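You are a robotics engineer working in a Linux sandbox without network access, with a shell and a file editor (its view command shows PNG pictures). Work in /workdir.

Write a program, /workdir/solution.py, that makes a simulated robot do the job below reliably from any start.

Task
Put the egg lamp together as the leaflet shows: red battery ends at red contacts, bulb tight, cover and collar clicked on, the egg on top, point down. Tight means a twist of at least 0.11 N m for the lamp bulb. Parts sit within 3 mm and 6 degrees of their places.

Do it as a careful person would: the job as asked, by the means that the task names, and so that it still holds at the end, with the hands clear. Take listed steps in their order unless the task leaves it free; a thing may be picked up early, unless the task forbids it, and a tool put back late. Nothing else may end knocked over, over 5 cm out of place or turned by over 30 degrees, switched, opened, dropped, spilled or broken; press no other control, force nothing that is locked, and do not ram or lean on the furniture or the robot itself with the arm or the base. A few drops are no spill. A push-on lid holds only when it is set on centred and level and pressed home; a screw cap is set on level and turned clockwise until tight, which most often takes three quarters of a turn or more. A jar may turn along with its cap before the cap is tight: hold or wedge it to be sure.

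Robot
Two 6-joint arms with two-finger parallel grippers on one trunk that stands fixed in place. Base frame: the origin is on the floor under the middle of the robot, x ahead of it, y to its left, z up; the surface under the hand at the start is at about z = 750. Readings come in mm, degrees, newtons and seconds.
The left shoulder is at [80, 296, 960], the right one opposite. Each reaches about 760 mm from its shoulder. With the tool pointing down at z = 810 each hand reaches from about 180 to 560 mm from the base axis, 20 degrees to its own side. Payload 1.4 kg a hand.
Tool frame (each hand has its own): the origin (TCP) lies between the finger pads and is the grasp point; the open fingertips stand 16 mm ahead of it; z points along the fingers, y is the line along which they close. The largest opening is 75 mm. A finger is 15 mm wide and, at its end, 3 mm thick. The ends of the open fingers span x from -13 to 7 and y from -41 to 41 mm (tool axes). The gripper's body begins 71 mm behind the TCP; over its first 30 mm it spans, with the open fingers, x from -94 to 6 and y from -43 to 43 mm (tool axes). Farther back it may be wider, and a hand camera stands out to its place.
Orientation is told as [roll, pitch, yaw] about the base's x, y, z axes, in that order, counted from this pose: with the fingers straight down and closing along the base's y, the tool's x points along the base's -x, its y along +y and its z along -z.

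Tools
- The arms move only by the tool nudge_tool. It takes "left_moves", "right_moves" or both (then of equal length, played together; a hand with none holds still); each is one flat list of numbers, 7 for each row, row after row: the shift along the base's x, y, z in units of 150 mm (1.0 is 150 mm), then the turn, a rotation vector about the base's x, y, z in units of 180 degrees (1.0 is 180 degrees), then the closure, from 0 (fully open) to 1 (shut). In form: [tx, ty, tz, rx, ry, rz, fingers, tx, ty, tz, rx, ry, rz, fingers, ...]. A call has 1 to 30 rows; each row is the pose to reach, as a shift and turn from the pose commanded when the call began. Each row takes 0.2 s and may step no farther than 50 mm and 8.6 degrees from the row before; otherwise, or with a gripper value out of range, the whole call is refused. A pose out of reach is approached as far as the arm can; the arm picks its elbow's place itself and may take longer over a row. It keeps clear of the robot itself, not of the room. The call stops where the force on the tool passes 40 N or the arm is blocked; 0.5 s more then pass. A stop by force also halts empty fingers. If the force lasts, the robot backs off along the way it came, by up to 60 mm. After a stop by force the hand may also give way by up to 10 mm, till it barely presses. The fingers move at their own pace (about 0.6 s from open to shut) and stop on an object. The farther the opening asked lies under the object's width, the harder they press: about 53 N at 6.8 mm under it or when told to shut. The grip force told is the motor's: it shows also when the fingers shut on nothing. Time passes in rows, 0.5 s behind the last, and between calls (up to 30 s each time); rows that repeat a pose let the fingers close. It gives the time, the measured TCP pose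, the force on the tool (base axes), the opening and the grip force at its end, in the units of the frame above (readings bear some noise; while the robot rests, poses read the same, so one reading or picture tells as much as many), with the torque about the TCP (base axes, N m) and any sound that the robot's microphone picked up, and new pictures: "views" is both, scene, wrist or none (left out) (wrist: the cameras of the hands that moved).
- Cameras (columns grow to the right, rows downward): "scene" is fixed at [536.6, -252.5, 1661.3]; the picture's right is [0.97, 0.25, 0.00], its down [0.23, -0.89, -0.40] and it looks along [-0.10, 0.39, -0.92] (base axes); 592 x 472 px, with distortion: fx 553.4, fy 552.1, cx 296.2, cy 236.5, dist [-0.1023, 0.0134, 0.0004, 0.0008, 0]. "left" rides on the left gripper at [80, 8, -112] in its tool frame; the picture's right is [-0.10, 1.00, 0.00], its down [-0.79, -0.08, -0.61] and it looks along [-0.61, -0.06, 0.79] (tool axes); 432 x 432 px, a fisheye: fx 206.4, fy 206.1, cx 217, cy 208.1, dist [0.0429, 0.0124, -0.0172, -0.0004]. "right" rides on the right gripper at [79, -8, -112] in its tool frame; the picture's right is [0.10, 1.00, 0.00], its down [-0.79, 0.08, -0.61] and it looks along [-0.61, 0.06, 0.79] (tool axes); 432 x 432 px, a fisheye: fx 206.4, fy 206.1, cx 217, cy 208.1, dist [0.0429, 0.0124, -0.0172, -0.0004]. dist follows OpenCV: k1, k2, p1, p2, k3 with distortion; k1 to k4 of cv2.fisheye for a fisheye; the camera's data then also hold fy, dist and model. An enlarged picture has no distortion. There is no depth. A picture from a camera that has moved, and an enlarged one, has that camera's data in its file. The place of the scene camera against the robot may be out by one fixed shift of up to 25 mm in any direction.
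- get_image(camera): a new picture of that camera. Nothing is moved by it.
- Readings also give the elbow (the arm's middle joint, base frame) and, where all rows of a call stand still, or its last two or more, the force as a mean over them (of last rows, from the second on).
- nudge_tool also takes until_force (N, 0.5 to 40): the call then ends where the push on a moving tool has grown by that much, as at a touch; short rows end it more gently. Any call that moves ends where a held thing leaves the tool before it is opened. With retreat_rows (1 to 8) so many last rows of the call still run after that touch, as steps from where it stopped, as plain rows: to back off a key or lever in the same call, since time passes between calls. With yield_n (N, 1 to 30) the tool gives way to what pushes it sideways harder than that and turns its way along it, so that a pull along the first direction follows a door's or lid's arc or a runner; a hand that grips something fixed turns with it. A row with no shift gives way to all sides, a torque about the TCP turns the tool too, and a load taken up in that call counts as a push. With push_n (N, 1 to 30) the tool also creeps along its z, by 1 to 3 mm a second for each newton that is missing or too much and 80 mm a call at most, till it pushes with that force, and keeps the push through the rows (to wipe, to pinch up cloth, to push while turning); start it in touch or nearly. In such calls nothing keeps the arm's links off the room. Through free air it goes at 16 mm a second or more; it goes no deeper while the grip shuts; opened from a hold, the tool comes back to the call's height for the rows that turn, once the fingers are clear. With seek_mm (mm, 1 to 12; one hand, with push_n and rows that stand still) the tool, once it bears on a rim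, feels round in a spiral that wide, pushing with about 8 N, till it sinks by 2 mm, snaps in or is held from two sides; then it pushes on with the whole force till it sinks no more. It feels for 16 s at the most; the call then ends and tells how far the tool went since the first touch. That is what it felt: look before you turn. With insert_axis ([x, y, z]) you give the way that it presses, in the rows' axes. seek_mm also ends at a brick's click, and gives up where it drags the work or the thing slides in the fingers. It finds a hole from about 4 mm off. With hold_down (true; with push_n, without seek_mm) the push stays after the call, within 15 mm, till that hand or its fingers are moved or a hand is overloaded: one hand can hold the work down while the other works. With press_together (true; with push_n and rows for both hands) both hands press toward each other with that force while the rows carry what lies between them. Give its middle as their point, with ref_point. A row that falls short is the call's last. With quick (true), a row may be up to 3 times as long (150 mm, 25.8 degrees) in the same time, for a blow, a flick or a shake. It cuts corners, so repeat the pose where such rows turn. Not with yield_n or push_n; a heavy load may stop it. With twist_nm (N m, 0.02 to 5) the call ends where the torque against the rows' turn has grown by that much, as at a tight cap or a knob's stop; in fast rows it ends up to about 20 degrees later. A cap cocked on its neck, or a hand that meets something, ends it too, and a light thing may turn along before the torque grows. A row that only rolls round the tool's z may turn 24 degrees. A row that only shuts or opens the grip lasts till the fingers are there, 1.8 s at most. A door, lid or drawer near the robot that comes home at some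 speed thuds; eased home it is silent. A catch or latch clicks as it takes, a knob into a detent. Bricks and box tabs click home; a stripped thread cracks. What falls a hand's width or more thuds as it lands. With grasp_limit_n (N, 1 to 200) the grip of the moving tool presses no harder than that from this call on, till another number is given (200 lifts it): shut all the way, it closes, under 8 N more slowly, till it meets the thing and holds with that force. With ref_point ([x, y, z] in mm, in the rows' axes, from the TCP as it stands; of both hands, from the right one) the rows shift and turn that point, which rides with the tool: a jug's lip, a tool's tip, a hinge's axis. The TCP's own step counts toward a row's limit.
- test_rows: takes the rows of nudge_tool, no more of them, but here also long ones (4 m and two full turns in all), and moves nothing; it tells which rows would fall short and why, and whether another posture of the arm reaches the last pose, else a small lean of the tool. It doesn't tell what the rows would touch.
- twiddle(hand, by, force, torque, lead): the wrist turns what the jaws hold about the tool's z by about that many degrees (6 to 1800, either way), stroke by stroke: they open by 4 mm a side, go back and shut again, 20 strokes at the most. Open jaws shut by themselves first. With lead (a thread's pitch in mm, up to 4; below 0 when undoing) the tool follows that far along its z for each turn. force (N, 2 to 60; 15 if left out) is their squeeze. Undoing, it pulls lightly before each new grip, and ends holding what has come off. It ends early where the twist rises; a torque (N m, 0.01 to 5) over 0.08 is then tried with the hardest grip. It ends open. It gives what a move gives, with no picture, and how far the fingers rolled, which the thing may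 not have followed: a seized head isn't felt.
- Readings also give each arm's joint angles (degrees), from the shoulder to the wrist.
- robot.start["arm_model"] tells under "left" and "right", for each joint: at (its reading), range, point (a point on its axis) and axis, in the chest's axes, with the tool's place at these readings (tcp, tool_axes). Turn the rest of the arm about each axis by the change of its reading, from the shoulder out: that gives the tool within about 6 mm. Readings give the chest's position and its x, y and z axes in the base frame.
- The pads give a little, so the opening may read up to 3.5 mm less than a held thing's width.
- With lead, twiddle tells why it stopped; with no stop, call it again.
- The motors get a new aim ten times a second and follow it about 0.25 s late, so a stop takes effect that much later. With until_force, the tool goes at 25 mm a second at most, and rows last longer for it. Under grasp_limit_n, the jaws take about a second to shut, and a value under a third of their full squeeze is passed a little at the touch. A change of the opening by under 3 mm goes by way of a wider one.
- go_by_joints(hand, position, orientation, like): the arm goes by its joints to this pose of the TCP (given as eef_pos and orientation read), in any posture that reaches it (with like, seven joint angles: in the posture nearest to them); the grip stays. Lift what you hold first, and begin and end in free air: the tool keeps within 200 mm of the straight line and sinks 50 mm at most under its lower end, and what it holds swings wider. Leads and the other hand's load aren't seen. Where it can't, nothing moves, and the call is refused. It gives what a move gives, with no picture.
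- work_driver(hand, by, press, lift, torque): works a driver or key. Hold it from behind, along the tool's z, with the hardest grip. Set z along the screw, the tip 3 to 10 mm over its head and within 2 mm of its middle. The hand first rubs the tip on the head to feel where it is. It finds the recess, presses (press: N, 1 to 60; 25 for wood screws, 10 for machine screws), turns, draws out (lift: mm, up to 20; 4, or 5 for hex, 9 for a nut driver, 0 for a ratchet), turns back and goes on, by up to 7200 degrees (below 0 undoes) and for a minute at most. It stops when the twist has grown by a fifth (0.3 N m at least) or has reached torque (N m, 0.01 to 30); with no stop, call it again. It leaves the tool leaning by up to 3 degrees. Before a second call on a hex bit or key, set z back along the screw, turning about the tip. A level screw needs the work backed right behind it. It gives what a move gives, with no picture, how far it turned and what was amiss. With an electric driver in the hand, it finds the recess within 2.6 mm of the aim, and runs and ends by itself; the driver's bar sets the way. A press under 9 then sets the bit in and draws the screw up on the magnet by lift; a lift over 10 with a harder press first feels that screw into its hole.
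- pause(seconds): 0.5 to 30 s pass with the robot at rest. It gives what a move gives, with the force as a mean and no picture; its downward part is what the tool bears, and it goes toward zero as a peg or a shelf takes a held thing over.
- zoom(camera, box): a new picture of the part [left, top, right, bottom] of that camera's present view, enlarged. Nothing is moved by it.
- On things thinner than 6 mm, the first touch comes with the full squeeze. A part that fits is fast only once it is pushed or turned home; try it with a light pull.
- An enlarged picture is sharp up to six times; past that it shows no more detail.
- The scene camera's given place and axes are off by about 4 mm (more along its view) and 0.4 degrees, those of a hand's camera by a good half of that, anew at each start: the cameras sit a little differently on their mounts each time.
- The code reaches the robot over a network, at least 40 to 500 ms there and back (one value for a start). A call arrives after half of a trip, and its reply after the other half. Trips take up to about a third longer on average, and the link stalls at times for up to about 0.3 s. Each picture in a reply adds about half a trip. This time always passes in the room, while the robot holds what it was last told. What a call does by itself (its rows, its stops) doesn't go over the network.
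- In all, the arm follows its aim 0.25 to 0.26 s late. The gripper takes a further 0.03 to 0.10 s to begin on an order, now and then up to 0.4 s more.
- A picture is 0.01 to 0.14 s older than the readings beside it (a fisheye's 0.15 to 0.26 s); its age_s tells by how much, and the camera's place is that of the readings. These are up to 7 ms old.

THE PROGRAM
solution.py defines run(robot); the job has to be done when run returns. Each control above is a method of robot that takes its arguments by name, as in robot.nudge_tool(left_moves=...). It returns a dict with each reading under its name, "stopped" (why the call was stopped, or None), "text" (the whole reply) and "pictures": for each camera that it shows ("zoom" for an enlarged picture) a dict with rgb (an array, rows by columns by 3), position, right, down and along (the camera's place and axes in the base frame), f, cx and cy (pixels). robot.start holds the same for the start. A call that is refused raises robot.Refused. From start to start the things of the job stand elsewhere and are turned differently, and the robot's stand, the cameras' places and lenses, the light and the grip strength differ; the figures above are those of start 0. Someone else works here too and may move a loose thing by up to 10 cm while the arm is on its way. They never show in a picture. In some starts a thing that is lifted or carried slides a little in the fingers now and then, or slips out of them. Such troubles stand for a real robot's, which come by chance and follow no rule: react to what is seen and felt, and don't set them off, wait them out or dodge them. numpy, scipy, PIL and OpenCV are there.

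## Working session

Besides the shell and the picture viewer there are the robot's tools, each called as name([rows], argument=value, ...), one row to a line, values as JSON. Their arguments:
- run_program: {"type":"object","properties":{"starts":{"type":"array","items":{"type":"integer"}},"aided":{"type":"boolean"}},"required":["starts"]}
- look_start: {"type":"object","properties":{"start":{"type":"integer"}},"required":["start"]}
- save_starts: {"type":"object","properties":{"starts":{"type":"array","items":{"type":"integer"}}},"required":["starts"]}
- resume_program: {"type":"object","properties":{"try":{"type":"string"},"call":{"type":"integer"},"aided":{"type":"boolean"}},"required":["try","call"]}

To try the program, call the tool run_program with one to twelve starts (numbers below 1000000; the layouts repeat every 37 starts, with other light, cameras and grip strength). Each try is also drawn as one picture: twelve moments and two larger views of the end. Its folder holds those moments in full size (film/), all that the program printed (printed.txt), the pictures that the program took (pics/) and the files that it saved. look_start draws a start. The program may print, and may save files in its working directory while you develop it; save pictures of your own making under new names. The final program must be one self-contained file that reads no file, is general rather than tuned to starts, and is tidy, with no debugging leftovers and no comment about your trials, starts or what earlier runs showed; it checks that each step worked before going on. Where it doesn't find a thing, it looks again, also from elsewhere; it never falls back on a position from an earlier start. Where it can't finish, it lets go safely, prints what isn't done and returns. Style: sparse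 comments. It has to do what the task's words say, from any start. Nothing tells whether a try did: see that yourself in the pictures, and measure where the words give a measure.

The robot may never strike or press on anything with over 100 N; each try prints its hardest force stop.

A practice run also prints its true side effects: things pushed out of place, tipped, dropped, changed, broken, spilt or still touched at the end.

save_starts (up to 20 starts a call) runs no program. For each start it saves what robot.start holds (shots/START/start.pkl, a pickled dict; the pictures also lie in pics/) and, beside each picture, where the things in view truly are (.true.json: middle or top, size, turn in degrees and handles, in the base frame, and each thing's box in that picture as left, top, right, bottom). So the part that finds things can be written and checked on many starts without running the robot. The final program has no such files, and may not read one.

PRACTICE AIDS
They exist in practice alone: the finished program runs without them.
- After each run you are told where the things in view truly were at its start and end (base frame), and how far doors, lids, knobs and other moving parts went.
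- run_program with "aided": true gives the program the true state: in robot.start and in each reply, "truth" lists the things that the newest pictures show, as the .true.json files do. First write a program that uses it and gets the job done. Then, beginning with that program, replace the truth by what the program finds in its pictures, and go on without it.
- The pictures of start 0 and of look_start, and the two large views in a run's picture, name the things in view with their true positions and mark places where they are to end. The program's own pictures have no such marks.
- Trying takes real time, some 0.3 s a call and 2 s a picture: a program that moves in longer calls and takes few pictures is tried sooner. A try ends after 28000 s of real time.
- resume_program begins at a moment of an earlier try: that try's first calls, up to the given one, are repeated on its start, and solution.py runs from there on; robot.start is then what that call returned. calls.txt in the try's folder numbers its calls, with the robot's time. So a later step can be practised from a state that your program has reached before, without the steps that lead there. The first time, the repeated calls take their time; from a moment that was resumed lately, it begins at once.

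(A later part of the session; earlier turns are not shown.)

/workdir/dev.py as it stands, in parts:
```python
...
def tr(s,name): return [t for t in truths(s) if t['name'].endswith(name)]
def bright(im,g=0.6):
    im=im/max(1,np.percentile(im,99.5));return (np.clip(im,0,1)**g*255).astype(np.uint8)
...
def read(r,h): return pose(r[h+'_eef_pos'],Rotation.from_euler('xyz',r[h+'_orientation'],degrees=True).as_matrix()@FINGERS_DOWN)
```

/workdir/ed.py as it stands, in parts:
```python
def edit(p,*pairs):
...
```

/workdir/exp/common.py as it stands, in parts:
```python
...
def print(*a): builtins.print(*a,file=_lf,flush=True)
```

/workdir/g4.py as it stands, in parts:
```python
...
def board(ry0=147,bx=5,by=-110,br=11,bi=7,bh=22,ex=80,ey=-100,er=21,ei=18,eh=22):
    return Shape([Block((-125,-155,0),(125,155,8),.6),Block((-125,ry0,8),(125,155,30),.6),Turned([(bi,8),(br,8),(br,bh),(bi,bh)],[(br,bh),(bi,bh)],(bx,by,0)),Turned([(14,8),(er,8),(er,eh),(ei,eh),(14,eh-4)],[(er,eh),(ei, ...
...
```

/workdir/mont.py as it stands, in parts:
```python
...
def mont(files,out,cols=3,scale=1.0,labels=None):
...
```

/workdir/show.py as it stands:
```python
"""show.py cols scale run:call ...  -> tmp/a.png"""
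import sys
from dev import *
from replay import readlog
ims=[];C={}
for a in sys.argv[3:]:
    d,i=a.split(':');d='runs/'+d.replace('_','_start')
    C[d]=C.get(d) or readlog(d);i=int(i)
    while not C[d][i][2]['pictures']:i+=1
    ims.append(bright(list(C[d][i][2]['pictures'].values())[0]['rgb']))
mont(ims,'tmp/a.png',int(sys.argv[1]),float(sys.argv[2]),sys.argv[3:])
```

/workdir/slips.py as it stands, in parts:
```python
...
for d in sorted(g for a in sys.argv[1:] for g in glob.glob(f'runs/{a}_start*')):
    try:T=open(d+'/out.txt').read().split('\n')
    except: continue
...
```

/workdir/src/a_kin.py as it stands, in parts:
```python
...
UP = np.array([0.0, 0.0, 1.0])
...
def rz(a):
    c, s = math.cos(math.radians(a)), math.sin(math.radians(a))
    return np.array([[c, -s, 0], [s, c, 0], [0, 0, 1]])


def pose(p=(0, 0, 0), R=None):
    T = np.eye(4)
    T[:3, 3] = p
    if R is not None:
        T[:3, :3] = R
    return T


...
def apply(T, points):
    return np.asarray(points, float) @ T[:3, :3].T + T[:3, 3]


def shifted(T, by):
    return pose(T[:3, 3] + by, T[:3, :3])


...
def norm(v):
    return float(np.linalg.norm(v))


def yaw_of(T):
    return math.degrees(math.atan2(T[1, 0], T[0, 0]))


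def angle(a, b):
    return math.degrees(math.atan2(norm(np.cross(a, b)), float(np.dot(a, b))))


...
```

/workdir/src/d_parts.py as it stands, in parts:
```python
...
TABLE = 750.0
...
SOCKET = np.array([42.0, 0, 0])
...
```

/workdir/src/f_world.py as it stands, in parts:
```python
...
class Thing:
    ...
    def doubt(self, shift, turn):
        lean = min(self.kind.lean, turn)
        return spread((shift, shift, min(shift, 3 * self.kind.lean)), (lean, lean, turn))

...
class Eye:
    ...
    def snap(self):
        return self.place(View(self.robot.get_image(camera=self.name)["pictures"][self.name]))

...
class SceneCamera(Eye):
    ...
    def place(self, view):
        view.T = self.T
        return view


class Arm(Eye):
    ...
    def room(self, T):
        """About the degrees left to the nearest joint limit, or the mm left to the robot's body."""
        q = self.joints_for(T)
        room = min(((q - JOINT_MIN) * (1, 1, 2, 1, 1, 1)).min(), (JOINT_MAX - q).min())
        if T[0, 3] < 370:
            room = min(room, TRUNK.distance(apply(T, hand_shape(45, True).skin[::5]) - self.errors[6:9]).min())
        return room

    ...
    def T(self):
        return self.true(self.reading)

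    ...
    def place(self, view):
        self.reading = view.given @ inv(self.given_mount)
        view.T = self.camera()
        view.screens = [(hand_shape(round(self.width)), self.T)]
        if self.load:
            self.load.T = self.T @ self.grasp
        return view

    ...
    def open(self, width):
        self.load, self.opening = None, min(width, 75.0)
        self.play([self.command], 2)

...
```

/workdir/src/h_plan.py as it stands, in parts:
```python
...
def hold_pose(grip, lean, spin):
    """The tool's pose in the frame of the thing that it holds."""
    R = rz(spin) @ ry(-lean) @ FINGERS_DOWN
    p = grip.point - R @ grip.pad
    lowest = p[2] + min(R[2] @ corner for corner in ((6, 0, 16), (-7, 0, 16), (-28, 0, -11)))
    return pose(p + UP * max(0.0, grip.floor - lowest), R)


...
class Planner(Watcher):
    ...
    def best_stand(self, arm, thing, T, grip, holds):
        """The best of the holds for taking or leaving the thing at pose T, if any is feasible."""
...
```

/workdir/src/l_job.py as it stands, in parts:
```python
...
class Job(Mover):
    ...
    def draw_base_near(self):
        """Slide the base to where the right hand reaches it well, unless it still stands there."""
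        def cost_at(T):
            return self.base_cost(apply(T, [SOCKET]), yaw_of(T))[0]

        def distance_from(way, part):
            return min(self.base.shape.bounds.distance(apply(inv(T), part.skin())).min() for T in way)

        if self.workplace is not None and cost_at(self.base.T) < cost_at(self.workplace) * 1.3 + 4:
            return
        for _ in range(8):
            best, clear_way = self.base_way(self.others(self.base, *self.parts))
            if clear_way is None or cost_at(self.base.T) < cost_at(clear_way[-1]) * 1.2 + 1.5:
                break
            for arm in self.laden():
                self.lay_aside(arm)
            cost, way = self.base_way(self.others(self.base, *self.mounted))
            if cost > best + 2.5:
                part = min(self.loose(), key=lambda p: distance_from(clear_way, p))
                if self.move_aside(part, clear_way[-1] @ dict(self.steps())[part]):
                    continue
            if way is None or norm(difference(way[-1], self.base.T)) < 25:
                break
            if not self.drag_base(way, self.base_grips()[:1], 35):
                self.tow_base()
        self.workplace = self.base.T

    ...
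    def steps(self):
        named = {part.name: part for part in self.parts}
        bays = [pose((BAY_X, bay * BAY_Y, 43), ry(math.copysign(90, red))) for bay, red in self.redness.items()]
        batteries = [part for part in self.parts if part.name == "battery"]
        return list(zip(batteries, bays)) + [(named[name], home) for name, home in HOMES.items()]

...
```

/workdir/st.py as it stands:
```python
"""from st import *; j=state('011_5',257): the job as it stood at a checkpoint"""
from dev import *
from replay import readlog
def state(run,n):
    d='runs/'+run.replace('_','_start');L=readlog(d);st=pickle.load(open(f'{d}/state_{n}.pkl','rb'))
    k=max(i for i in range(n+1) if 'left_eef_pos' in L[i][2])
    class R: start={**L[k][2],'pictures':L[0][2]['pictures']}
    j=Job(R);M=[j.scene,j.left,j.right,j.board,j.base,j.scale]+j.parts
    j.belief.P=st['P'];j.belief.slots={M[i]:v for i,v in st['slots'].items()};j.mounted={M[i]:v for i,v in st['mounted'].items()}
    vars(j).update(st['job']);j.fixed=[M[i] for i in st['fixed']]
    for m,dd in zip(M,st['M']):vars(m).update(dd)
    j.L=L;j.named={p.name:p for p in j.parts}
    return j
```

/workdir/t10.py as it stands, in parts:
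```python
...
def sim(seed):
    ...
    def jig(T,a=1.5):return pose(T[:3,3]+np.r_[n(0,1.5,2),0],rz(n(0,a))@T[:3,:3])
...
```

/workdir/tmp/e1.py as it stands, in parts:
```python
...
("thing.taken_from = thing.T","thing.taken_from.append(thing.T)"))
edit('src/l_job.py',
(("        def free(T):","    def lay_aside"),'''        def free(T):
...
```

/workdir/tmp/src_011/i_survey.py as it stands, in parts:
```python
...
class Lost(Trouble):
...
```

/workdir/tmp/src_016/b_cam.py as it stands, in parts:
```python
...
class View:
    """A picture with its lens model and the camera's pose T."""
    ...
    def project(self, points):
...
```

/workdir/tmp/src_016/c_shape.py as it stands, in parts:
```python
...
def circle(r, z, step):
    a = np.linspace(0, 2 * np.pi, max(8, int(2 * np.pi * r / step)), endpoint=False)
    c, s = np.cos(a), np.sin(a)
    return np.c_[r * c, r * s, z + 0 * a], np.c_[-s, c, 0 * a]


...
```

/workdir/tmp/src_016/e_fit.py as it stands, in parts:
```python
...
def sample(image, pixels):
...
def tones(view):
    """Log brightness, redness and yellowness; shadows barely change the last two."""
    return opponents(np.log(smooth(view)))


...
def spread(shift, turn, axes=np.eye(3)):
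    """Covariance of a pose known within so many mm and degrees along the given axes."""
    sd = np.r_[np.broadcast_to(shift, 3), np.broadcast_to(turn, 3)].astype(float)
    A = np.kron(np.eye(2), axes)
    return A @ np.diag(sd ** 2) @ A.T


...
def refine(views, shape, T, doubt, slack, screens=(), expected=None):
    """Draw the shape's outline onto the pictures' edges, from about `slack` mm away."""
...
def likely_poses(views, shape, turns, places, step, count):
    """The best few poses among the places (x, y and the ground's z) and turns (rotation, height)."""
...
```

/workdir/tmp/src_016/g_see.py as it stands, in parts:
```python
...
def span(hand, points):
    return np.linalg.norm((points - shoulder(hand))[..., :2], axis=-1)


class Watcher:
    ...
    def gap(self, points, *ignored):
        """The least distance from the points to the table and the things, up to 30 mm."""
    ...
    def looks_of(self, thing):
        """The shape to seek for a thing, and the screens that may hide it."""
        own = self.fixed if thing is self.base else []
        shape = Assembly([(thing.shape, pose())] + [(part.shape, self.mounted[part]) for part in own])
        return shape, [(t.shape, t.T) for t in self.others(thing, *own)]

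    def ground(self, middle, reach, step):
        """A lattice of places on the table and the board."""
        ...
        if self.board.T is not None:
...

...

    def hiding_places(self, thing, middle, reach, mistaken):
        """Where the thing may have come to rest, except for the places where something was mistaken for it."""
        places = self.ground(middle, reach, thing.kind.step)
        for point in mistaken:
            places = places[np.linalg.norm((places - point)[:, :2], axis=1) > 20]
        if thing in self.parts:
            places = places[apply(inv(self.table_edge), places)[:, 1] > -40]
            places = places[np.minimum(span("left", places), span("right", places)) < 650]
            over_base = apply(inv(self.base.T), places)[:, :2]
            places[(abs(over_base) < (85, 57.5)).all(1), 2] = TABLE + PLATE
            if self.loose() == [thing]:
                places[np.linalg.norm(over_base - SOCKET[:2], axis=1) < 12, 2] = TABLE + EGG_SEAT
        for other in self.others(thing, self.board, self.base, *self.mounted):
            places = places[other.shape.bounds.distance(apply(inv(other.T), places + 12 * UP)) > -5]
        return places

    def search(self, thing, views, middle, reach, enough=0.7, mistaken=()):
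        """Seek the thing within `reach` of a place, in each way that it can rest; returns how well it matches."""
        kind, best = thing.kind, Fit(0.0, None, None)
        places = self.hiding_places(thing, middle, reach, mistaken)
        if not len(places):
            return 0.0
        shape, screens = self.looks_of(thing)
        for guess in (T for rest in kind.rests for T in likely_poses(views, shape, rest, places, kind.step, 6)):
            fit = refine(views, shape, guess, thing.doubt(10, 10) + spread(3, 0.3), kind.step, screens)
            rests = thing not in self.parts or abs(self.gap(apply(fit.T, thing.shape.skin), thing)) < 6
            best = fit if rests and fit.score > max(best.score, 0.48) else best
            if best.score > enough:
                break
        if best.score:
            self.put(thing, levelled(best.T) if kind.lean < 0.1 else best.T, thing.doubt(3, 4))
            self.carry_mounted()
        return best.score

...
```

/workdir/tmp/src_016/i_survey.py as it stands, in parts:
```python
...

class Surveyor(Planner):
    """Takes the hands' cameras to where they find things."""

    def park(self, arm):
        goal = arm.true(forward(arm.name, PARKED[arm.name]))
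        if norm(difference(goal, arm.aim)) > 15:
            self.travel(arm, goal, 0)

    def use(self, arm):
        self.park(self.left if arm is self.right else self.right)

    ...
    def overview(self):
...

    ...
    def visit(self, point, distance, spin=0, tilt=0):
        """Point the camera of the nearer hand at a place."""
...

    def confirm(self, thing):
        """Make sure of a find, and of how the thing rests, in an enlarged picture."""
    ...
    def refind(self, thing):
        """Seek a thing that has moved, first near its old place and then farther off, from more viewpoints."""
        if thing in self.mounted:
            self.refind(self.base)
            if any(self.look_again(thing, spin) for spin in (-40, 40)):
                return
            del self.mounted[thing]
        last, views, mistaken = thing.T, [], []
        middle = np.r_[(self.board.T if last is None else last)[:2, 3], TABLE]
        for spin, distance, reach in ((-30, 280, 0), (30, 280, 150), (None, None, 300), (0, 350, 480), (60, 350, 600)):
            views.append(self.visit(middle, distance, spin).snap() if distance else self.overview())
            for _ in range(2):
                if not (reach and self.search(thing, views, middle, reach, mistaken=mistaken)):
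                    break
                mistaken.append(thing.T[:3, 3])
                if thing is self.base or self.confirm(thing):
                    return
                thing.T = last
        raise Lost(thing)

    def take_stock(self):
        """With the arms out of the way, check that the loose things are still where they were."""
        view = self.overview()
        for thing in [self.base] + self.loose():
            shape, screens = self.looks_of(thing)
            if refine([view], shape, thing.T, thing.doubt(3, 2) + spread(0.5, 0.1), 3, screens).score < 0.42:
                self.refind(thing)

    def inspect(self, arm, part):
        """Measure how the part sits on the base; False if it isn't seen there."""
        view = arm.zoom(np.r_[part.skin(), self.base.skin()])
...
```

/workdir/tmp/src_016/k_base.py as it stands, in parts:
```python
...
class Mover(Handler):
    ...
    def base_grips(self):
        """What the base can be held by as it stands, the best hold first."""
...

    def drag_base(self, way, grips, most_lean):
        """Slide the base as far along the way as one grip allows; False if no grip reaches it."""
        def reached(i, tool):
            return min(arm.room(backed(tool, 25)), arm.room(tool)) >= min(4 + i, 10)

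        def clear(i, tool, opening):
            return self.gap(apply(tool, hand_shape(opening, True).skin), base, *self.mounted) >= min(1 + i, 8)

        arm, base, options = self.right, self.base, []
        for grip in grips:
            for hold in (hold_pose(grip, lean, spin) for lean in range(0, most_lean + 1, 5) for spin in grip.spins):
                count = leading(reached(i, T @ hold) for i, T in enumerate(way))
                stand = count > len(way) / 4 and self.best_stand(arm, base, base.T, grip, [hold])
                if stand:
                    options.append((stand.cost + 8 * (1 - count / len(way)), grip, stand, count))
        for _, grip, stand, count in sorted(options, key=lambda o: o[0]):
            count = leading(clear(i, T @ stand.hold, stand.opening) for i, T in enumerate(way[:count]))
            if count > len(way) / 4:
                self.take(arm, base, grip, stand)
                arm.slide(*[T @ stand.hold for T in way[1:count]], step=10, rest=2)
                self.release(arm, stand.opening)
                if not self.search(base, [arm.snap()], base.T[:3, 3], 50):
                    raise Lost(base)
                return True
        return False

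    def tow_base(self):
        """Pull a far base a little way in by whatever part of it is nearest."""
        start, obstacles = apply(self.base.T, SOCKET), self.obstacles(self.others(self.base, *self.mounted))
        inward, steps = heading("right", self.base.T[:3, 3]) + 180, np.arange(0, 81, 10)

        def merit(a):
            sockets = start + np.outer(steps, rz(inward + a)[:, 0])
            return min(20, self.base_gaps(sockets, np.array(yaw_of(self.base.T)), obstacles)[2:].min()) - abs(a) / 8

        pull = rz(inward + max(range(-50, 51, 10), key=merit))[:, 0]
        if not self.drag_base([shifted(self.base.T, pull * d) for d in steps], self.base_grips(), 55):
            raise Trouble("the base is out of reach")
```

```bash
cd /workdir; cat t10.py
```

```text
# the whole job's planning on shuffled layouts, with ideal hands
import sys
from dev import *
from t3 import world
def flat(th):return abs(th.T[2,2])>.9
def sim(seed):
    rng=np.random.default_rng(seed);j=world(seed%20);out=[]
    B=j.board.T;n=rng.normal
    N=pose((rng.uniform(385,495),np.clip(n(118,42),50,245),750),rz(np.clip(n(-45,6),-60,-33)))
    D=pose(N[:3,3]-B[:3,3])
    for p in j.parts:
        if p.T is None:return
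        p.T=(N@inv(B) if p.T[2,3]>775 or p.name!='egg' else D)@p.T
    j.board.T=N
    for th in(j.base,j.scale):
        if th.T is not None:th.T=D@th.T
    j.table_edge=D@j.table_edge
    for th in [j.base]+[p for p in j.parts if p.name in('collar','lens','cover','chimney')]:
        old=th.T
        for k in range(30):
            th.T=pose(old[:3,3]+np.r_[n(0,20,2),0],rz(rng.uniform(0,360)));s=th.skin()
            if j.gap(s[s[:,2]>(764 if th is not j.base else 755)],th)>(4.5 if th is not j.base else 4.9):break
        else: th.T=old
    for a in(j.left,j.right):a.errors[:6]=n(0,1.5,6)
    def jig(T,a=1.5):return pose(T[:3,3]+np.r_[n(0,1.5,2),0],rz(n(0,a))@T[:3,:3])
    def take(arm,th,grip,stand):
        out.append(f'{th.name[:3]}{arm.name[0]}:{stand.cost:.0f}');arm.load,arm.grip=th,grip;arm.grasp=inv(stand.hold)
        if th is not j.base:arm.grasp=stepped(arm.grasp,n(0,(1,.2,1,.7,2,.7)))
    def set_down(arm,sup,place,stand,rise):
        out[-1]+=f'>{stand.cost:.0f}';arm.load.T=jig(sup.T@place)
        if sup is j.board and arm.load.name=='battery' and not flat(arm.load):arm.load.T[2,3]-=2
    def release(arm,o):arm.load=None
    def slide(*way,**k):j.base.T=jig(way[-1]@j.right.grasp,4);j.carry_mounted()
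    def screw(arm,b):out.append('sw%d'%j.longest_stroke(arm,b)[1]);j.mounted[b]=BULB_TIGHT
    j.take,j.set_down,j.release,j.screw=take,set_down,release,screw
    j.use=j.check_load=lambda *a:0;j.search=j.click_home=j.inspect=j.look_again=lambda *a:1
    j.sits=lambda p,h:p in j.mounted
    j.left.slide=lambda *a,**k:0;j.right.slide=lambda *w,**k:j.right.load is j.base and slide(*w);j.right.snap=lambda:0
    t0=time.time()
    try:
        j.draw_base_near()
        for p,h in j.steps():j.mount(p,h);j.carry_mounted()
    except Trouble as t:out.append('FAILED '+str(t))
    print(seed,N[:2,3].round(),*out,'t%.0f'%(time.time()-t0),flush=True);return j
if __name__=='__main__':
    for s in range(int(sys.argv[1]),int(sys.argv[2])):sim(s)
```

```bash
cd /workdir; ./py show.py 3 1 016_45:279 016_45:304 016_45:297 016_45:299 016_45:308 016_45:310
```

```text
(no output)
```

View /workdir/tmp/a.png

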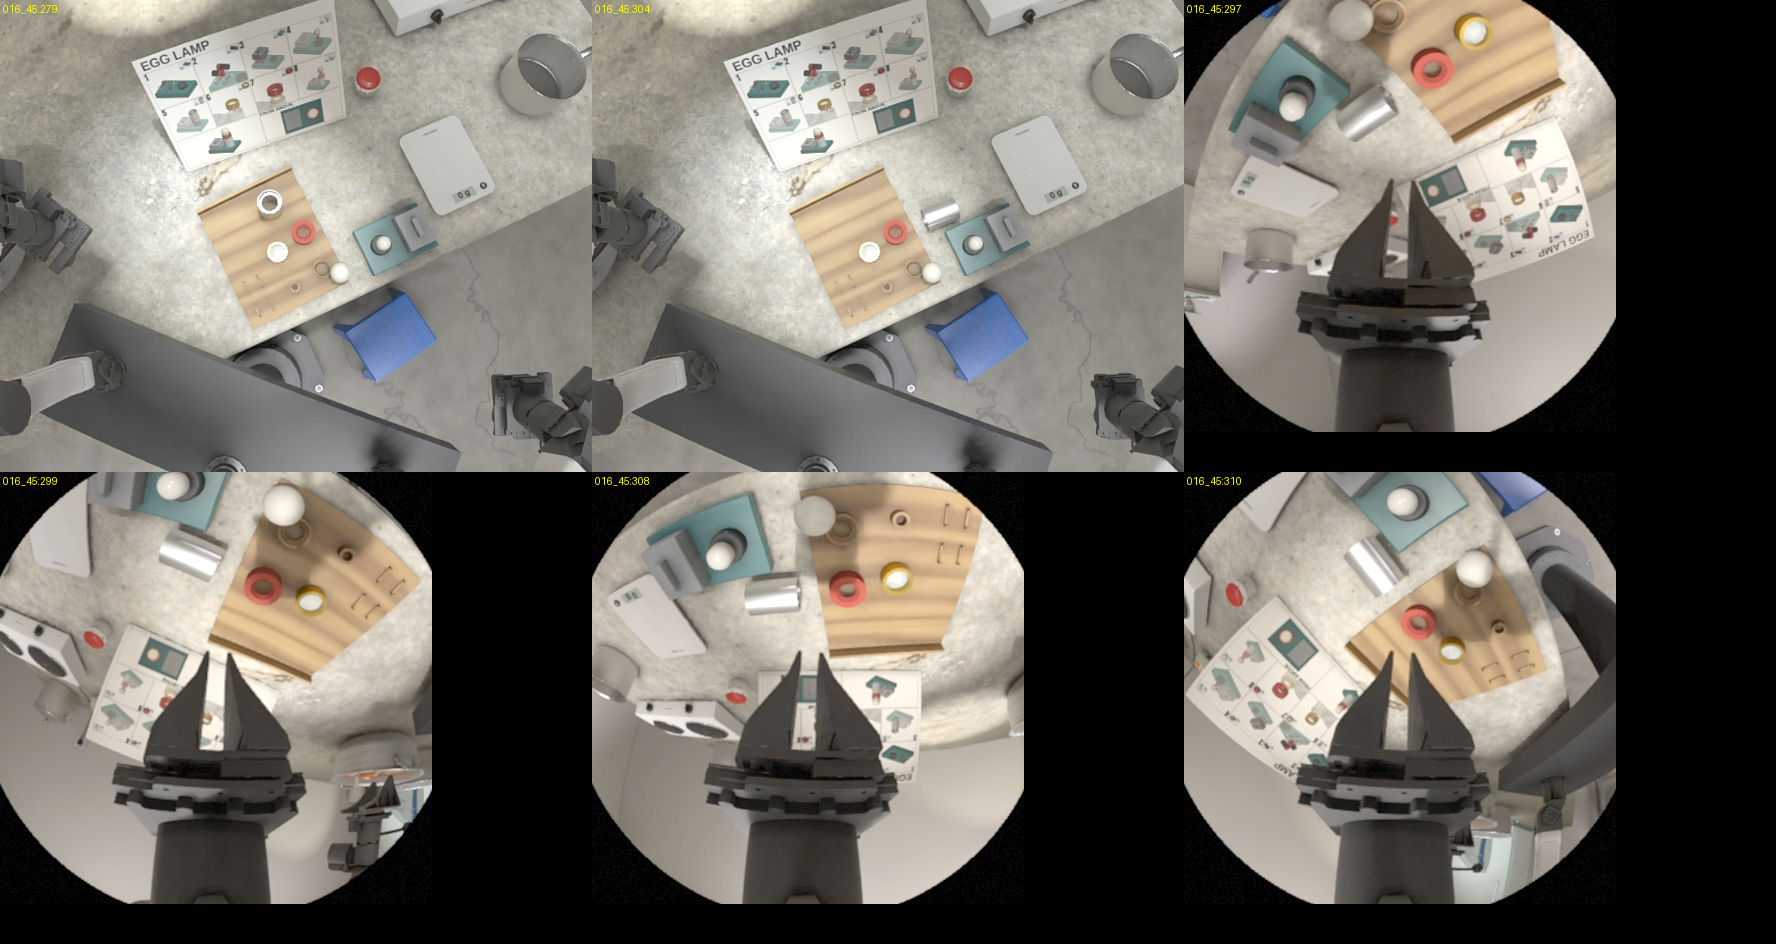

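```bash
cd /workdir; cp -r src tmp/src_017a; cat ed.py dev.py | head -60; cat > tmp/e.py <<'EOF'
from ed import edit
edit('src/g_see.py',
('''    def hiding_places(self, thing, middle, reach, mistaken):
        """Where the thing may have come to rest, except for the places where something was mistaken for it."""
        places = self.ground(middle, reach, thing.kind.step)
        for point in mistaken:
            places = places[np.linalg.norm((places - point)[:, :2], axis=1) > 20]
''','''    def hiding_places(self, thing, middle, reach):
        """Where the thing may have come to rest."""
        places = self.ground(middle, reach, thing.kind.step)
'''),
('enough=0.7, mistaken=()):','enough=0.7, sieves=()):'),
('''        places = self.hiding_places(thing, middle, reach, mistaken)
''','''        places = self.hiding_places(thing, middle, reach)
        for sieve in sieves:
            places = places[sieve(places)] if len(places) else places
'''))
edit('src/i_survey.py',
('''class Surveyor(Planner):
    """Takes the hands' cameras to where they find things."""
''','''def away_from(point, places):
    return np.linalg.norm((places - point)[:, :2], axis=1) > 20


def changed(before, after, places):
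    """Where two pictures of the scene camera differ."""
    change = tones(after) - tones(before)
    change = np.linalg.norm(change - np.median(change, (0, 1)), axis=2) > 0.08
    return sample(cv2.blur(np.float32(change), (11, 11)), after.project(places + 20 * UP)) > 0.25


class Surveyor(Planner):
    """Takes the hands' cameras to where they find things."""

    stock = None
'''),
(('        last, views, mistaken = thing.T','        raise Lost(thing)\n\n    def take_stock'),
'''        last, views, mistaken = thing.T, [], []
        middle = np.r_[(self.board.T if last is None else last)[:2, 3], TABLE]
        for spin, distance, reach in ((-30, 280, 0), (30, 280, 150), (None, None, 480), (0, 350, 300), (60, 350, 600)):
            views.append(self.visit(middle, distance, spin).snap() if distance else self.overview())
            news = [partial(changed, self.stock, views[-1])] if self.stock and not distance else []
            for _ in range(2):
                if not (reach and self.search(thing, views, middle, reach, sieves=mistaken + news)):
                    break
                mistaken.append(partial(away_from, thing.T[:3, 3]))
                if thing is self.base or self.confirm(thing):
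                    return
                thing.T = last
'''),
('''                self.refind(thing)

    def inspect''','''                self.refind(thing)
        self.stock = view

    def inspect'''))
EOF
head -20 src/a_kin.py
```

```text
def edit(p,*pairs):
    s=open(p).read()
    for a,b in pairs:
        if isinstance(a,tuple):
            i=s.index(a[0]);j=s.index(a[1],i) if a[1] else len(s);s=s[:i]+b+s[j:]
        else:
            assert a in s,(p,a);s=s.replace(a,b)
    open(p,'w').write(s)
import glob,json,pickle,os,sys,time
from PIL import Image
from scipy import optimize
for f in sorted(glob.glob('/workdir/src/*.py')): exec(compile(open(f).read(),f,'exec'))
from mont import mont
np.set_printoptions(precision=2,suppress=True,linewidth=200)
def load(f):
    d=json.load(open(f[:-4]+'.json'));d['rgb']=np.array(Image.open(f).convert('RGB'));return View(d)
def truths(s):
    seen={}
    for c in('scene','left','right'):
        for t in json.load(open(f'/workdir/shots/{s}/pics/000_{c}.true.json'))['things']: seen[(t['name'],tuple(t['centre']))]=t
    return list(seen.values())
def tr(s,name): return [t for t in truths(s) if t['name'].endswith(name)]
def bright(im,g=0.6):
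    im=im/max(1,np.percentile(im,99.5));return (np.clip(im,0,1)**g*255).astype(np.uint8)
def grid(im,k=2,step=20,box=None):
    x0,y0=(0,0) if box is None else box[:2]
    if box is not None: im=im[box[1]:box[3],box[0]:box[2]]
    im=cv2.resize(bright(im),None,fx=k,fy=k,interpolation=cv2.INTER_CUBIC)
    for x in range(-(x0%step),im.shape[1]//k,step):
        cv2.putText(im,str(x+x0),(x*k,26),0,0.35,(0,255,255))
        for y in range(-(y0%step),im.shape[0]//k,step): cv2.circle(im,(x*k+k//2,y*k+k//2),1,(0,255,255),-1)
    for y in range(-(y0%step),im.shape[0]//k,step): cv2.putText(im,str(y+y0),(0,y*k),0,0.35,(0,255,255))
    return im
def draw(v,items,k=2,crop=None):
    im=cv2.resize(bright(v.rgb),None,fx=k,fy=k,interpolation=cv2.INTER_CUBIC);U=[]
    for it in items:
        sh,T=it[:2]
        P,t=outline(v,sh,T,(list(it[2]) if len(it)>2 else [])+v.screens)
        if not len(P):continue
        u,n=normals(v,T,P,t);o,w=edge_offsets(v,u,n,1.0);U.append(u)
        for p,ww in zip(u,w): cv2.circle(im,tuple(int(x) for x in((p+.5)*k-.5)*8),10,(0,255,0) if ww>.4 else(255,0,255),-1,cv2.LINE_AA,3)
    if crop and U:
        U=np.concatenate(U);c=(U.min(0)+U.max(0))/2*k;r=(U.max(0)-U.min(0)).max()/2*k*1.15
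        im=cv2.resize(cv2.getRectSubPix(im,(int(2*r),int(2*r)),tuple(c)),(crop,crop),interpolation=cv2.INTER_AREA)
    return im

def rough(v,sh,T,reach=35,yaws=(0,),prior=None,top=6,tilts=((0,0),)):
    mm=norm(T[:3,3]-v.T[:3,3])/v.f[0];S=lattice(reach,max(0.8,2.5*mm))
    Ts=[pose(T[:3,3]+unit(T[:3,3]-v.T[:3,3])*dz,rot([a,b,0])@rz(y)@T[:3,:3]) for y in yaws for dz in(-16,-8,0,8,16) for a,b in tilts]
    sc=sweep(v,sh,Ts,S,2.5);o=np.argsort(-sc.max(1))[:top]
    return max((refine([v],sh,shifted(Ts[i],S[sc[i].argmax()]),spread(10,5) if prior is None else prior,sigmas=(12,8,5,3,2,1.4,1)) for i in o),key=lambda f:f.score)
import inspect
from scipy.spatial import cKDTree
def defaults(make): return {k:v.default for k,v in inspect.signature(make).parameters.items()}
def tune(make,par,obs,fixed=(),sigmas=(4,3,2,2,1.4,1.4,1),prior=None,sd=2.0):
    free=[k for k in par if k not in fixed];par=dict(par);p0=dict(par);prior=spread(10,3) if prior is None else prior
    for sg in sigmas:
        sh=make(**par);alt=[make(**{**par,k:par[k]+.2}) for k in free];K=len(free);N=K+6*len(obs)
        H=np.zeros((N,N));g=np.zeros(N);H[:K,:K]=np.eye(K)/sd**2;g[:K]=[(p0[k]-par[k])/sd**2 for k in free];sc=[]
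        for i,(v,T) in enumerate(obs):
import math
from collections import namedtuple
from functools import lru_cache
from itertools import product, takewhile

import cv2
import numpy as np
from scipy import linalg, ndimage
from scipy.spatial import ConvexHull
from scipy.spatial.transform import Rotation

UP = np.array([0.0, 0.0, 1.0])
FINGERS_DOWN = np.diag([-1.0, 1.0, -1.0])


# ---------------------------------------------------------------- frames

def rot(vector):
    """Rotation matrix of a rotation vector in degrees."""
    return cv2.Rodrigues(np.radians(np.asarray(vector, float)))[0]
```

```bash
cd /workdir; ./py tmp/e.py 2>&1 || (cp tmp/e.py e_.py; ./py e_.py; rm e_.py); sed -i 's/from functools import lru_cache/from functools import lru_cache, partial/' src/a_kin.py; cat > t11.py <<'EOF'
from st import *
import re
ims=[];labs=[]
for run in sys.argv[1:]:
    d='runs/'+run.replace('_','_start');txt=open(d+'/out.txt').read()
    cps=[int(x) for x in re.findall(r'CHECKPOINT \w+ (\d+)',txt)]
    j=state(run,cps[-1]);L=j.L
    sc=[i for i,l in enumerate(L) if l[0]=='get_image' and 'scene' in l[2]['pictures']]
    st=[int(x) for x in re.findall(r'(\d+) stock',txt)]
    a=max(i for i in sc if i<=st[-1]);b=min(i for i in sc if i>a)
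    A,B=(j.scene.place(View(L[i][2]['pictures']['scene'])) for i in(a,b))
    th=[p for p,_ in j.steps() if p not in j.fixed][:1] or [j.parts[-2]];th=th[0]
    P=j.hiding_places(th,j.board.T[:3,3],480);m=changed(A,B,P)
    im=bright(B.rgb).copy()
    for u in B.project(P[m]+20*UP):cv2.circle(im,tuple(u.astype(int).tolist()),0,(0,255,0))
    ims.append(im);labs.append(f'{run} {a} {b} {th.name} {m.sum()}')
    t0=time.time();s=j.search(th,[B],j.board.T[:3,3],480,sieves=[partial(changed,A,B)])
    print(run,th.name,s,th.T[:3,3],[t['centre'] for t in L[b][2]['truth'] if t['name'].endswith(th.name)],time.time()-t0)
mont(ims,'tmp/a.png',3,1,labs)
EOF
./py t11.py 016_45 016_41 016_40 016_37 016_48 016_50
```

```text
016_45 chimney 0.6924664651210392 [580.45 -28.36 775.2 ] [[569.0, -52.0, 777.0]] 0.668212890625
016_41 chimney 0.6244507658308334 [507.21 102.62 783.62] [[734.0, -128.0, 776.0]] 0.77439284324646
016_40 collar 0.6511112866016302 [528.82  86.24 767.12] [[529.0, 62.0, 767.0]] 0.0970604419708252
016_37 egg 0.6607456944746466 [327.97 570.9  772.26] [[538.0, -198.0, 22.0], [158.0, 807.0, 884.0]] 0.28370022773742676
016_48 egg 0.58601355380184 [238.73 -70.38 779.64] [[869.0, -686.0, 23.0], [229.0, 737.0, 884.0], [159.0, 739.0, 850.0], [289.0, 779.0, 860.0], [120.0, 771.0, 854.0], [162.0, 789.0, 851.0], [85.0, 795.0, 850.0]] 0.2788712978363037
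016_50 battery 0.0 [340.96 230.44 774.47] [[509.0, -83.0, 793.0], [345.0, 211.0, 783.0]] 0.05722761154174805
```

View /workdir/tmp/a.png

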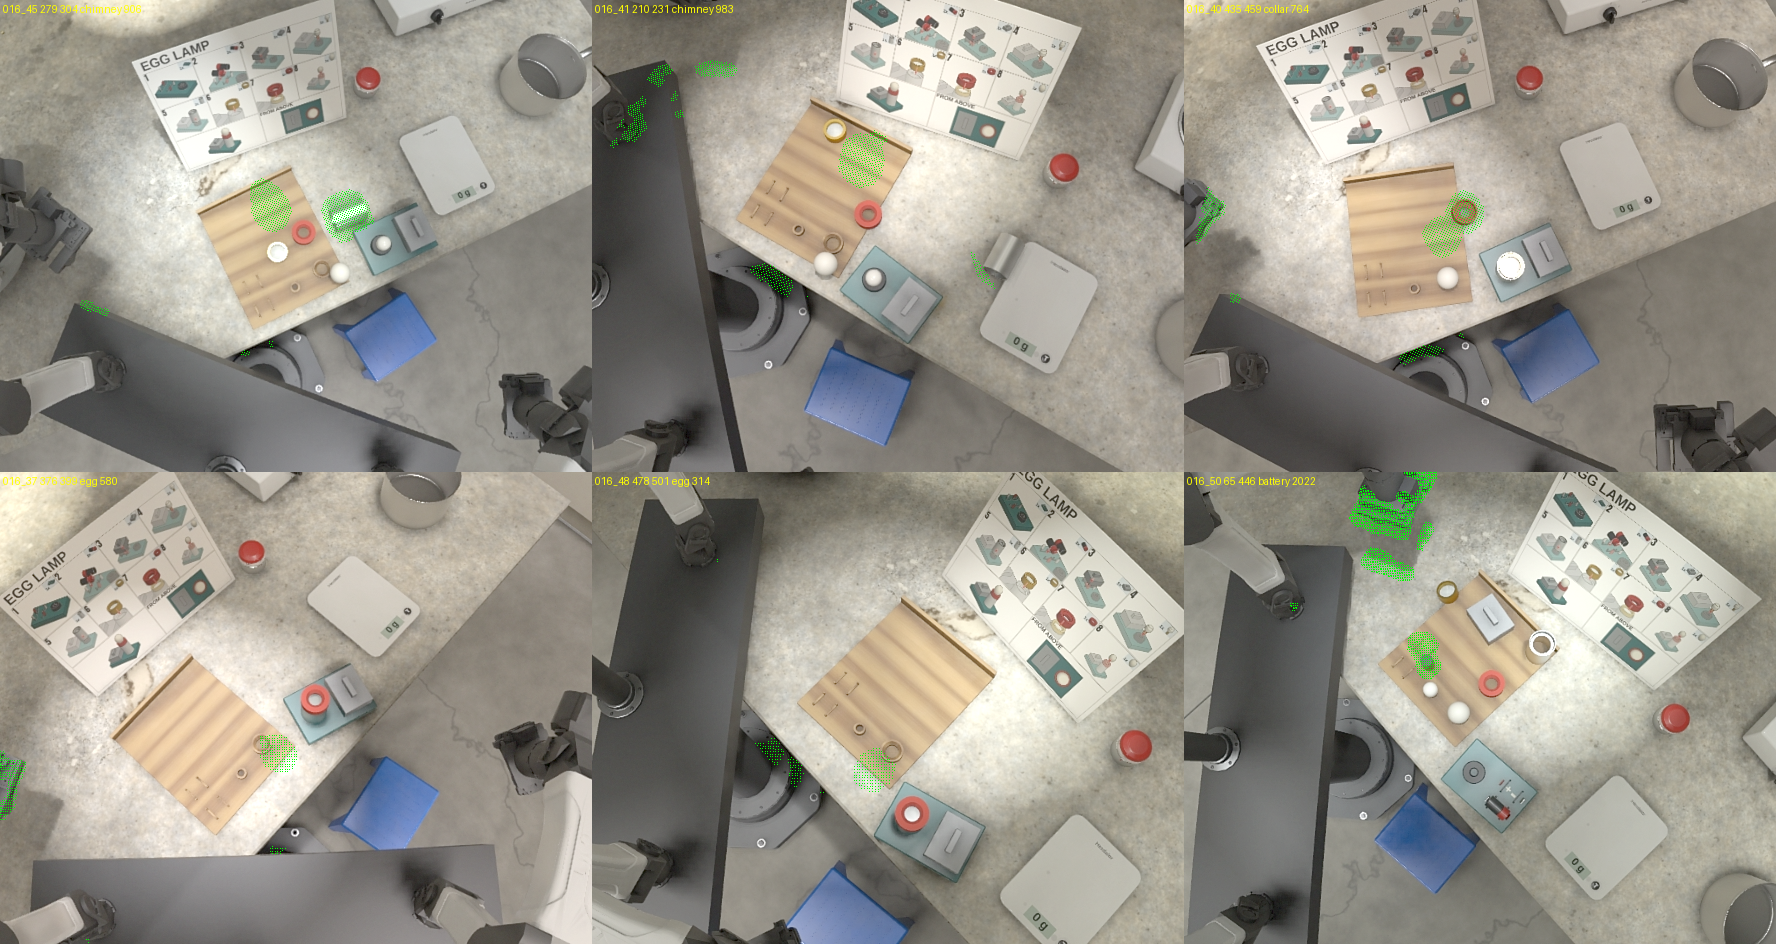

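```bash
cd /workdir; cat > t12.py <<'EOF'
from st import *
j=state('016_45',277);L=j.L;th=j.named['chimney']
A,B=(j.scene.place(View(L[i][2]['pictures']['scene'])) for i in(279,304))
j.right.width=12
V=[j.right.place(View(L[i][2]['pictures']['right'])) for i in(297,299)]
print(j.search(th,V+[B],j.board.T[:3,3],480,sieves=[partial(changed,A,B)]),th.T[:3,3],angle(th.T[:3,2],UP))
T=th.T
print(j.search(th,V,T[:3,3],20),th.T[:3,3],angle(th.T[:3,2],UP))
for g in likely_poses(V,th.shape,th.kind.rests[1],j.hiding_places(th,T[:3,3],20),5,6):
    f=refine(V,th.shape,g,th.doubt(10,10)+spread(3,.3),5,j.looks_of(th)[1]);print(g[:3,3],f.T[:3,3],f.score,angle(f.T[:3,2],UP),j.gap(apply(f.T,th.shape.skin),th))
EOF
./py t12.py; cat > t13.py <<'EOF'
from t10 import *
j=sim(28)
print(j.base.T[:3,3],yaw_of(j.base.T),span('right',j.base.T[:3,3]),span('right',apply(j.base.T,SOCKET)),span('left',apply(j.base.T,SOCKET)))
for s in range(20):
    b=tr(s,'base')[0];T=pose(b['centre'],rz(b['yaw']));print(s,b['centre'],b['yaw'],tr(s,'board')[0]['centre'],span('right',T[:3,3]).round(),span('right',apply(T,SOCKET)).round())
EOF
./py t13.py
```

```text
0.6494154387297622 [566.09 -40.4  778.42] 90.07030782155806
0.6946543772376064 [566.84 -40.43 777.61] 90.0517611797901
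[566.09 -40.4  777.  ] [566.84 -40.43 777.61] 0.6946543772376064 90.0517611797901 0.5773197973653623
[561.09 -45.4  777.  ] [559.23 -43.51 779.69] 0.45265610338420137 84.06934474943995 -1.1958494600486347
[556.09 -50.4  777.  ] [561.09 -45.05 767.25] 0.5357351085966213 91.22136907630035 -10.546752294506291
[571.09 -60.4  777.  ] [571.62 -52.14 760.64] 0.4680440329077898 88.5069355195591 -17.361357706514127
[571.09 -35.4  777.  ] [566.43 -40.51 778.21] 0.6831036175170173 90.29492773079731 1.0269787766126228
[581.09 -25.4  777.  ] [585.61 -25.33 779.35] 0.2795649207902717 91.2241159825473 1.525448747411133
28 [479. 124.] eggr:0>0 FAILED the base is out of reach t32
[726.22  15.34 750.  ] 118.58941240703025 737.0803019924585 735.8878295047081 691.9996799290213
0 [619.0, -14.0, 774.0] 12.0 [400.0, 128.0, 765.0] 628.0 669.0
1 [642.0, -62.0, 774.0] -142.0 [402.0, 116.0, 765.0] 629.0 588.0
2 [540.0, -84.0, 774.0] 56.0 [408.0, 127.0, 765.0] 526.0 563.0
3 [658.0, -38.0, 774.0] -144.0 [424.0, 154.0, 765.0] 653.0 612.0
4 [642.0, -97.0, 774.0] 29.0 [422.0, 114.0, 765.0] 616.0 658.0
5 [652.0, -78.0, 774.0] 128.0 [446.0, 120.0, 765.0] 632.0 621.0
6 [634.0, -54.0, 774.0] 34.0 [408.0, 111.0, 765.0] 624.0 666.0
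7 [653.0, -72.0, 774.0] -102.0 [397.0, 63.0, 765.0] 635.0 613.0
8 [695.0, -25.0, 774.0] -19.0 [437.0, 89.0, 765.0] 692.0 724.0
9 [682.0, -31.0, 774.0] 18.0 [447.0, 128.0, 765.0] 678.0 720.0
10 [668.0, -84.0, 774.0] -134.0 [460.0, 104.0, 765.0] 645.0 608.0
11 [643.0, -142.0, 774.0] -108.0 [457.0, 59.0, 765.0] 604.0 582.0
12 [708.0, -8.0, 774.0] 34.0 [495.0, 134.0, 765.0] 711.0 752.0
13 [598.0, 13.0, 774.0] 164.0 [429.0, 234.0, 765.0] 622.0 594.0
14 [646.0, -102.0, 774.0] -160.0 [460.0, 99.0, 765.0] 619.0 577.0
15 [591.0, -92.0, 774.0] 47.0 [438.0, 66.0, 765.0] 570.0 608.0
16 [602.0, -1.0, 774.0] 71.0 [417.0, 192.0, 765.0] 619.0 651.0
17 [679.0, -50.0, 774.0] 162.0 [429.0, 95.0, 765.0] 668.0 636.0
18 [595.0, -75.0, 774.0] -120.0 [384.0, 97.0, 765.0] 580.0 548.0
19 [608.0, -43.0, 774.0] 166.0 [389.0, 99.0, 765.0] 605.0 573.0
```

```bash
cd /workdir; cat > t13.py <<'EOF'
from t10 import *
j=sim(28)
arm=j.right
for grip in j.base_grips():
    o=[]
    for lean in range(30,81,5):
        holds=[hold_pose(grip,lean,s) for s in grip.spins]
        r=max(arm.room(j.base.T@h) for h in holds);st=j.best_stand(arm,j.base,j.base.T,grip,holds)
        o.append(f'{lean}:{r:.0f}'+(f'({st.cost:.0f})' if st else ''))
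    print(grip.width,grip.point,*o)
EOF
./py t13.py
```

```text
28 [479. 124.] eggr:0>0 FAILED the base is out of reach t35
47 [42.  0. 36.] 30:-53 35:-53 40:-53 45:-53 50:-53 55:-53 60:-53 65:-11 70:9 75:21 80:28
14 (-69.8, -22.0, 45) 30:-53 35:-53 40:-53 45:-53 50:-53 55:-53 60:-53 65:-53 70:-53 75:-53 80:-53
14 (-69.8, 22.0, 45) 30:-53 35:-53 40:-53 45:-53 50:-53 55:-53 60:-53 65:-53 70:-53 75:-53 80:-53
14 (-14.2, -22.0, 45) 30:-53 35:-53 40:-53 45:-53 50:-53 55:-53 60:-53 65:-53 70:-53 75:-53 80:-53
14 (-14.2, 22.0, 45) 30:-53 35:-53 40:-53 45:-53 50:-53 55:-53 60:-53 65:-53 70:-53 75:-53 80:-53
2 (-69.8, -22.0, 45) 30:-53 35:-53 40:-53 45:-53 50:-53 55:-53 60:-53 65:-53 70:-53 75:-53 80:-28
2 (-69.8, 22.0, 45) 30:-53 35:-53 40:-53 45:-53 50:-53 55:-53 60:-11 65:14 70:29 75:39 80:43
2 (-14.2, -22.0, 45) 30:-53 35:-53 40:-53 45:-53 50:-53 55:-53 60:-53 65:-53 70:-53 75:-28 80:-11
2 (-14.2, 22.0, 45) 30:-53 35:-53 40:-53 45:-53 50:-53 55:-53 60:2 65:23 70:36 75:45 80:44
```

```bash
cd /workdir; cat > e_.py <<'EOF'
from ed import edit
edit('src/k_base.py',
('def drag_base(self, way, grips, most_lean):','def drag_base(self, arm, way, grips, most_lean):'),
('arm, base, options = self.right, self.base, []','base, options = self.base, []'),
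('''        if not self.drag_base([shifted(self.base.T, pull * d) for d in steps], self.base_grips(), 55):
''','''        way = [shifted(self.base.T, pull * d) for d in steps]
        if not any(self.drag_base(arm, way, self.base_grips(), 55) for arm in (self.right, self.left)):
'''))
edit('src/l_job.py',('self.drag_base(way,','self.drag_base(self.right, way,'))
edit('t10.py',
("def slide(*way,**k):j.base.T=jig(way[-1]@j.right.grasp,4)","def slide(a,*way,**k):j.base.T=jig(way[-1]@a.grasp,4)"),
("j.left.slide=lambda *a,**k:0;j.right.slide=lambda *w,**k:j.right.load is j.base and slide(*w);j.right.snap=lambda:0","j.left.slide=lambda *w,**k:j.left.load is j.base and slide(j.left,*w);j.right.slide=lambda *w,**k:j.right.load is j.base and slide(j.right,*w);j.left.snap=j.right.snap=lambda:0"))
EOF
./py e_.py; ./py t10.py 28 29; ./mk.sh e8; (./py t10.py 33 110 > tmp/mc1.txt 2>&1 &)
```

```text
28 [479. 124.] eggr:0>0 FAILED the base is out of reach t33
```

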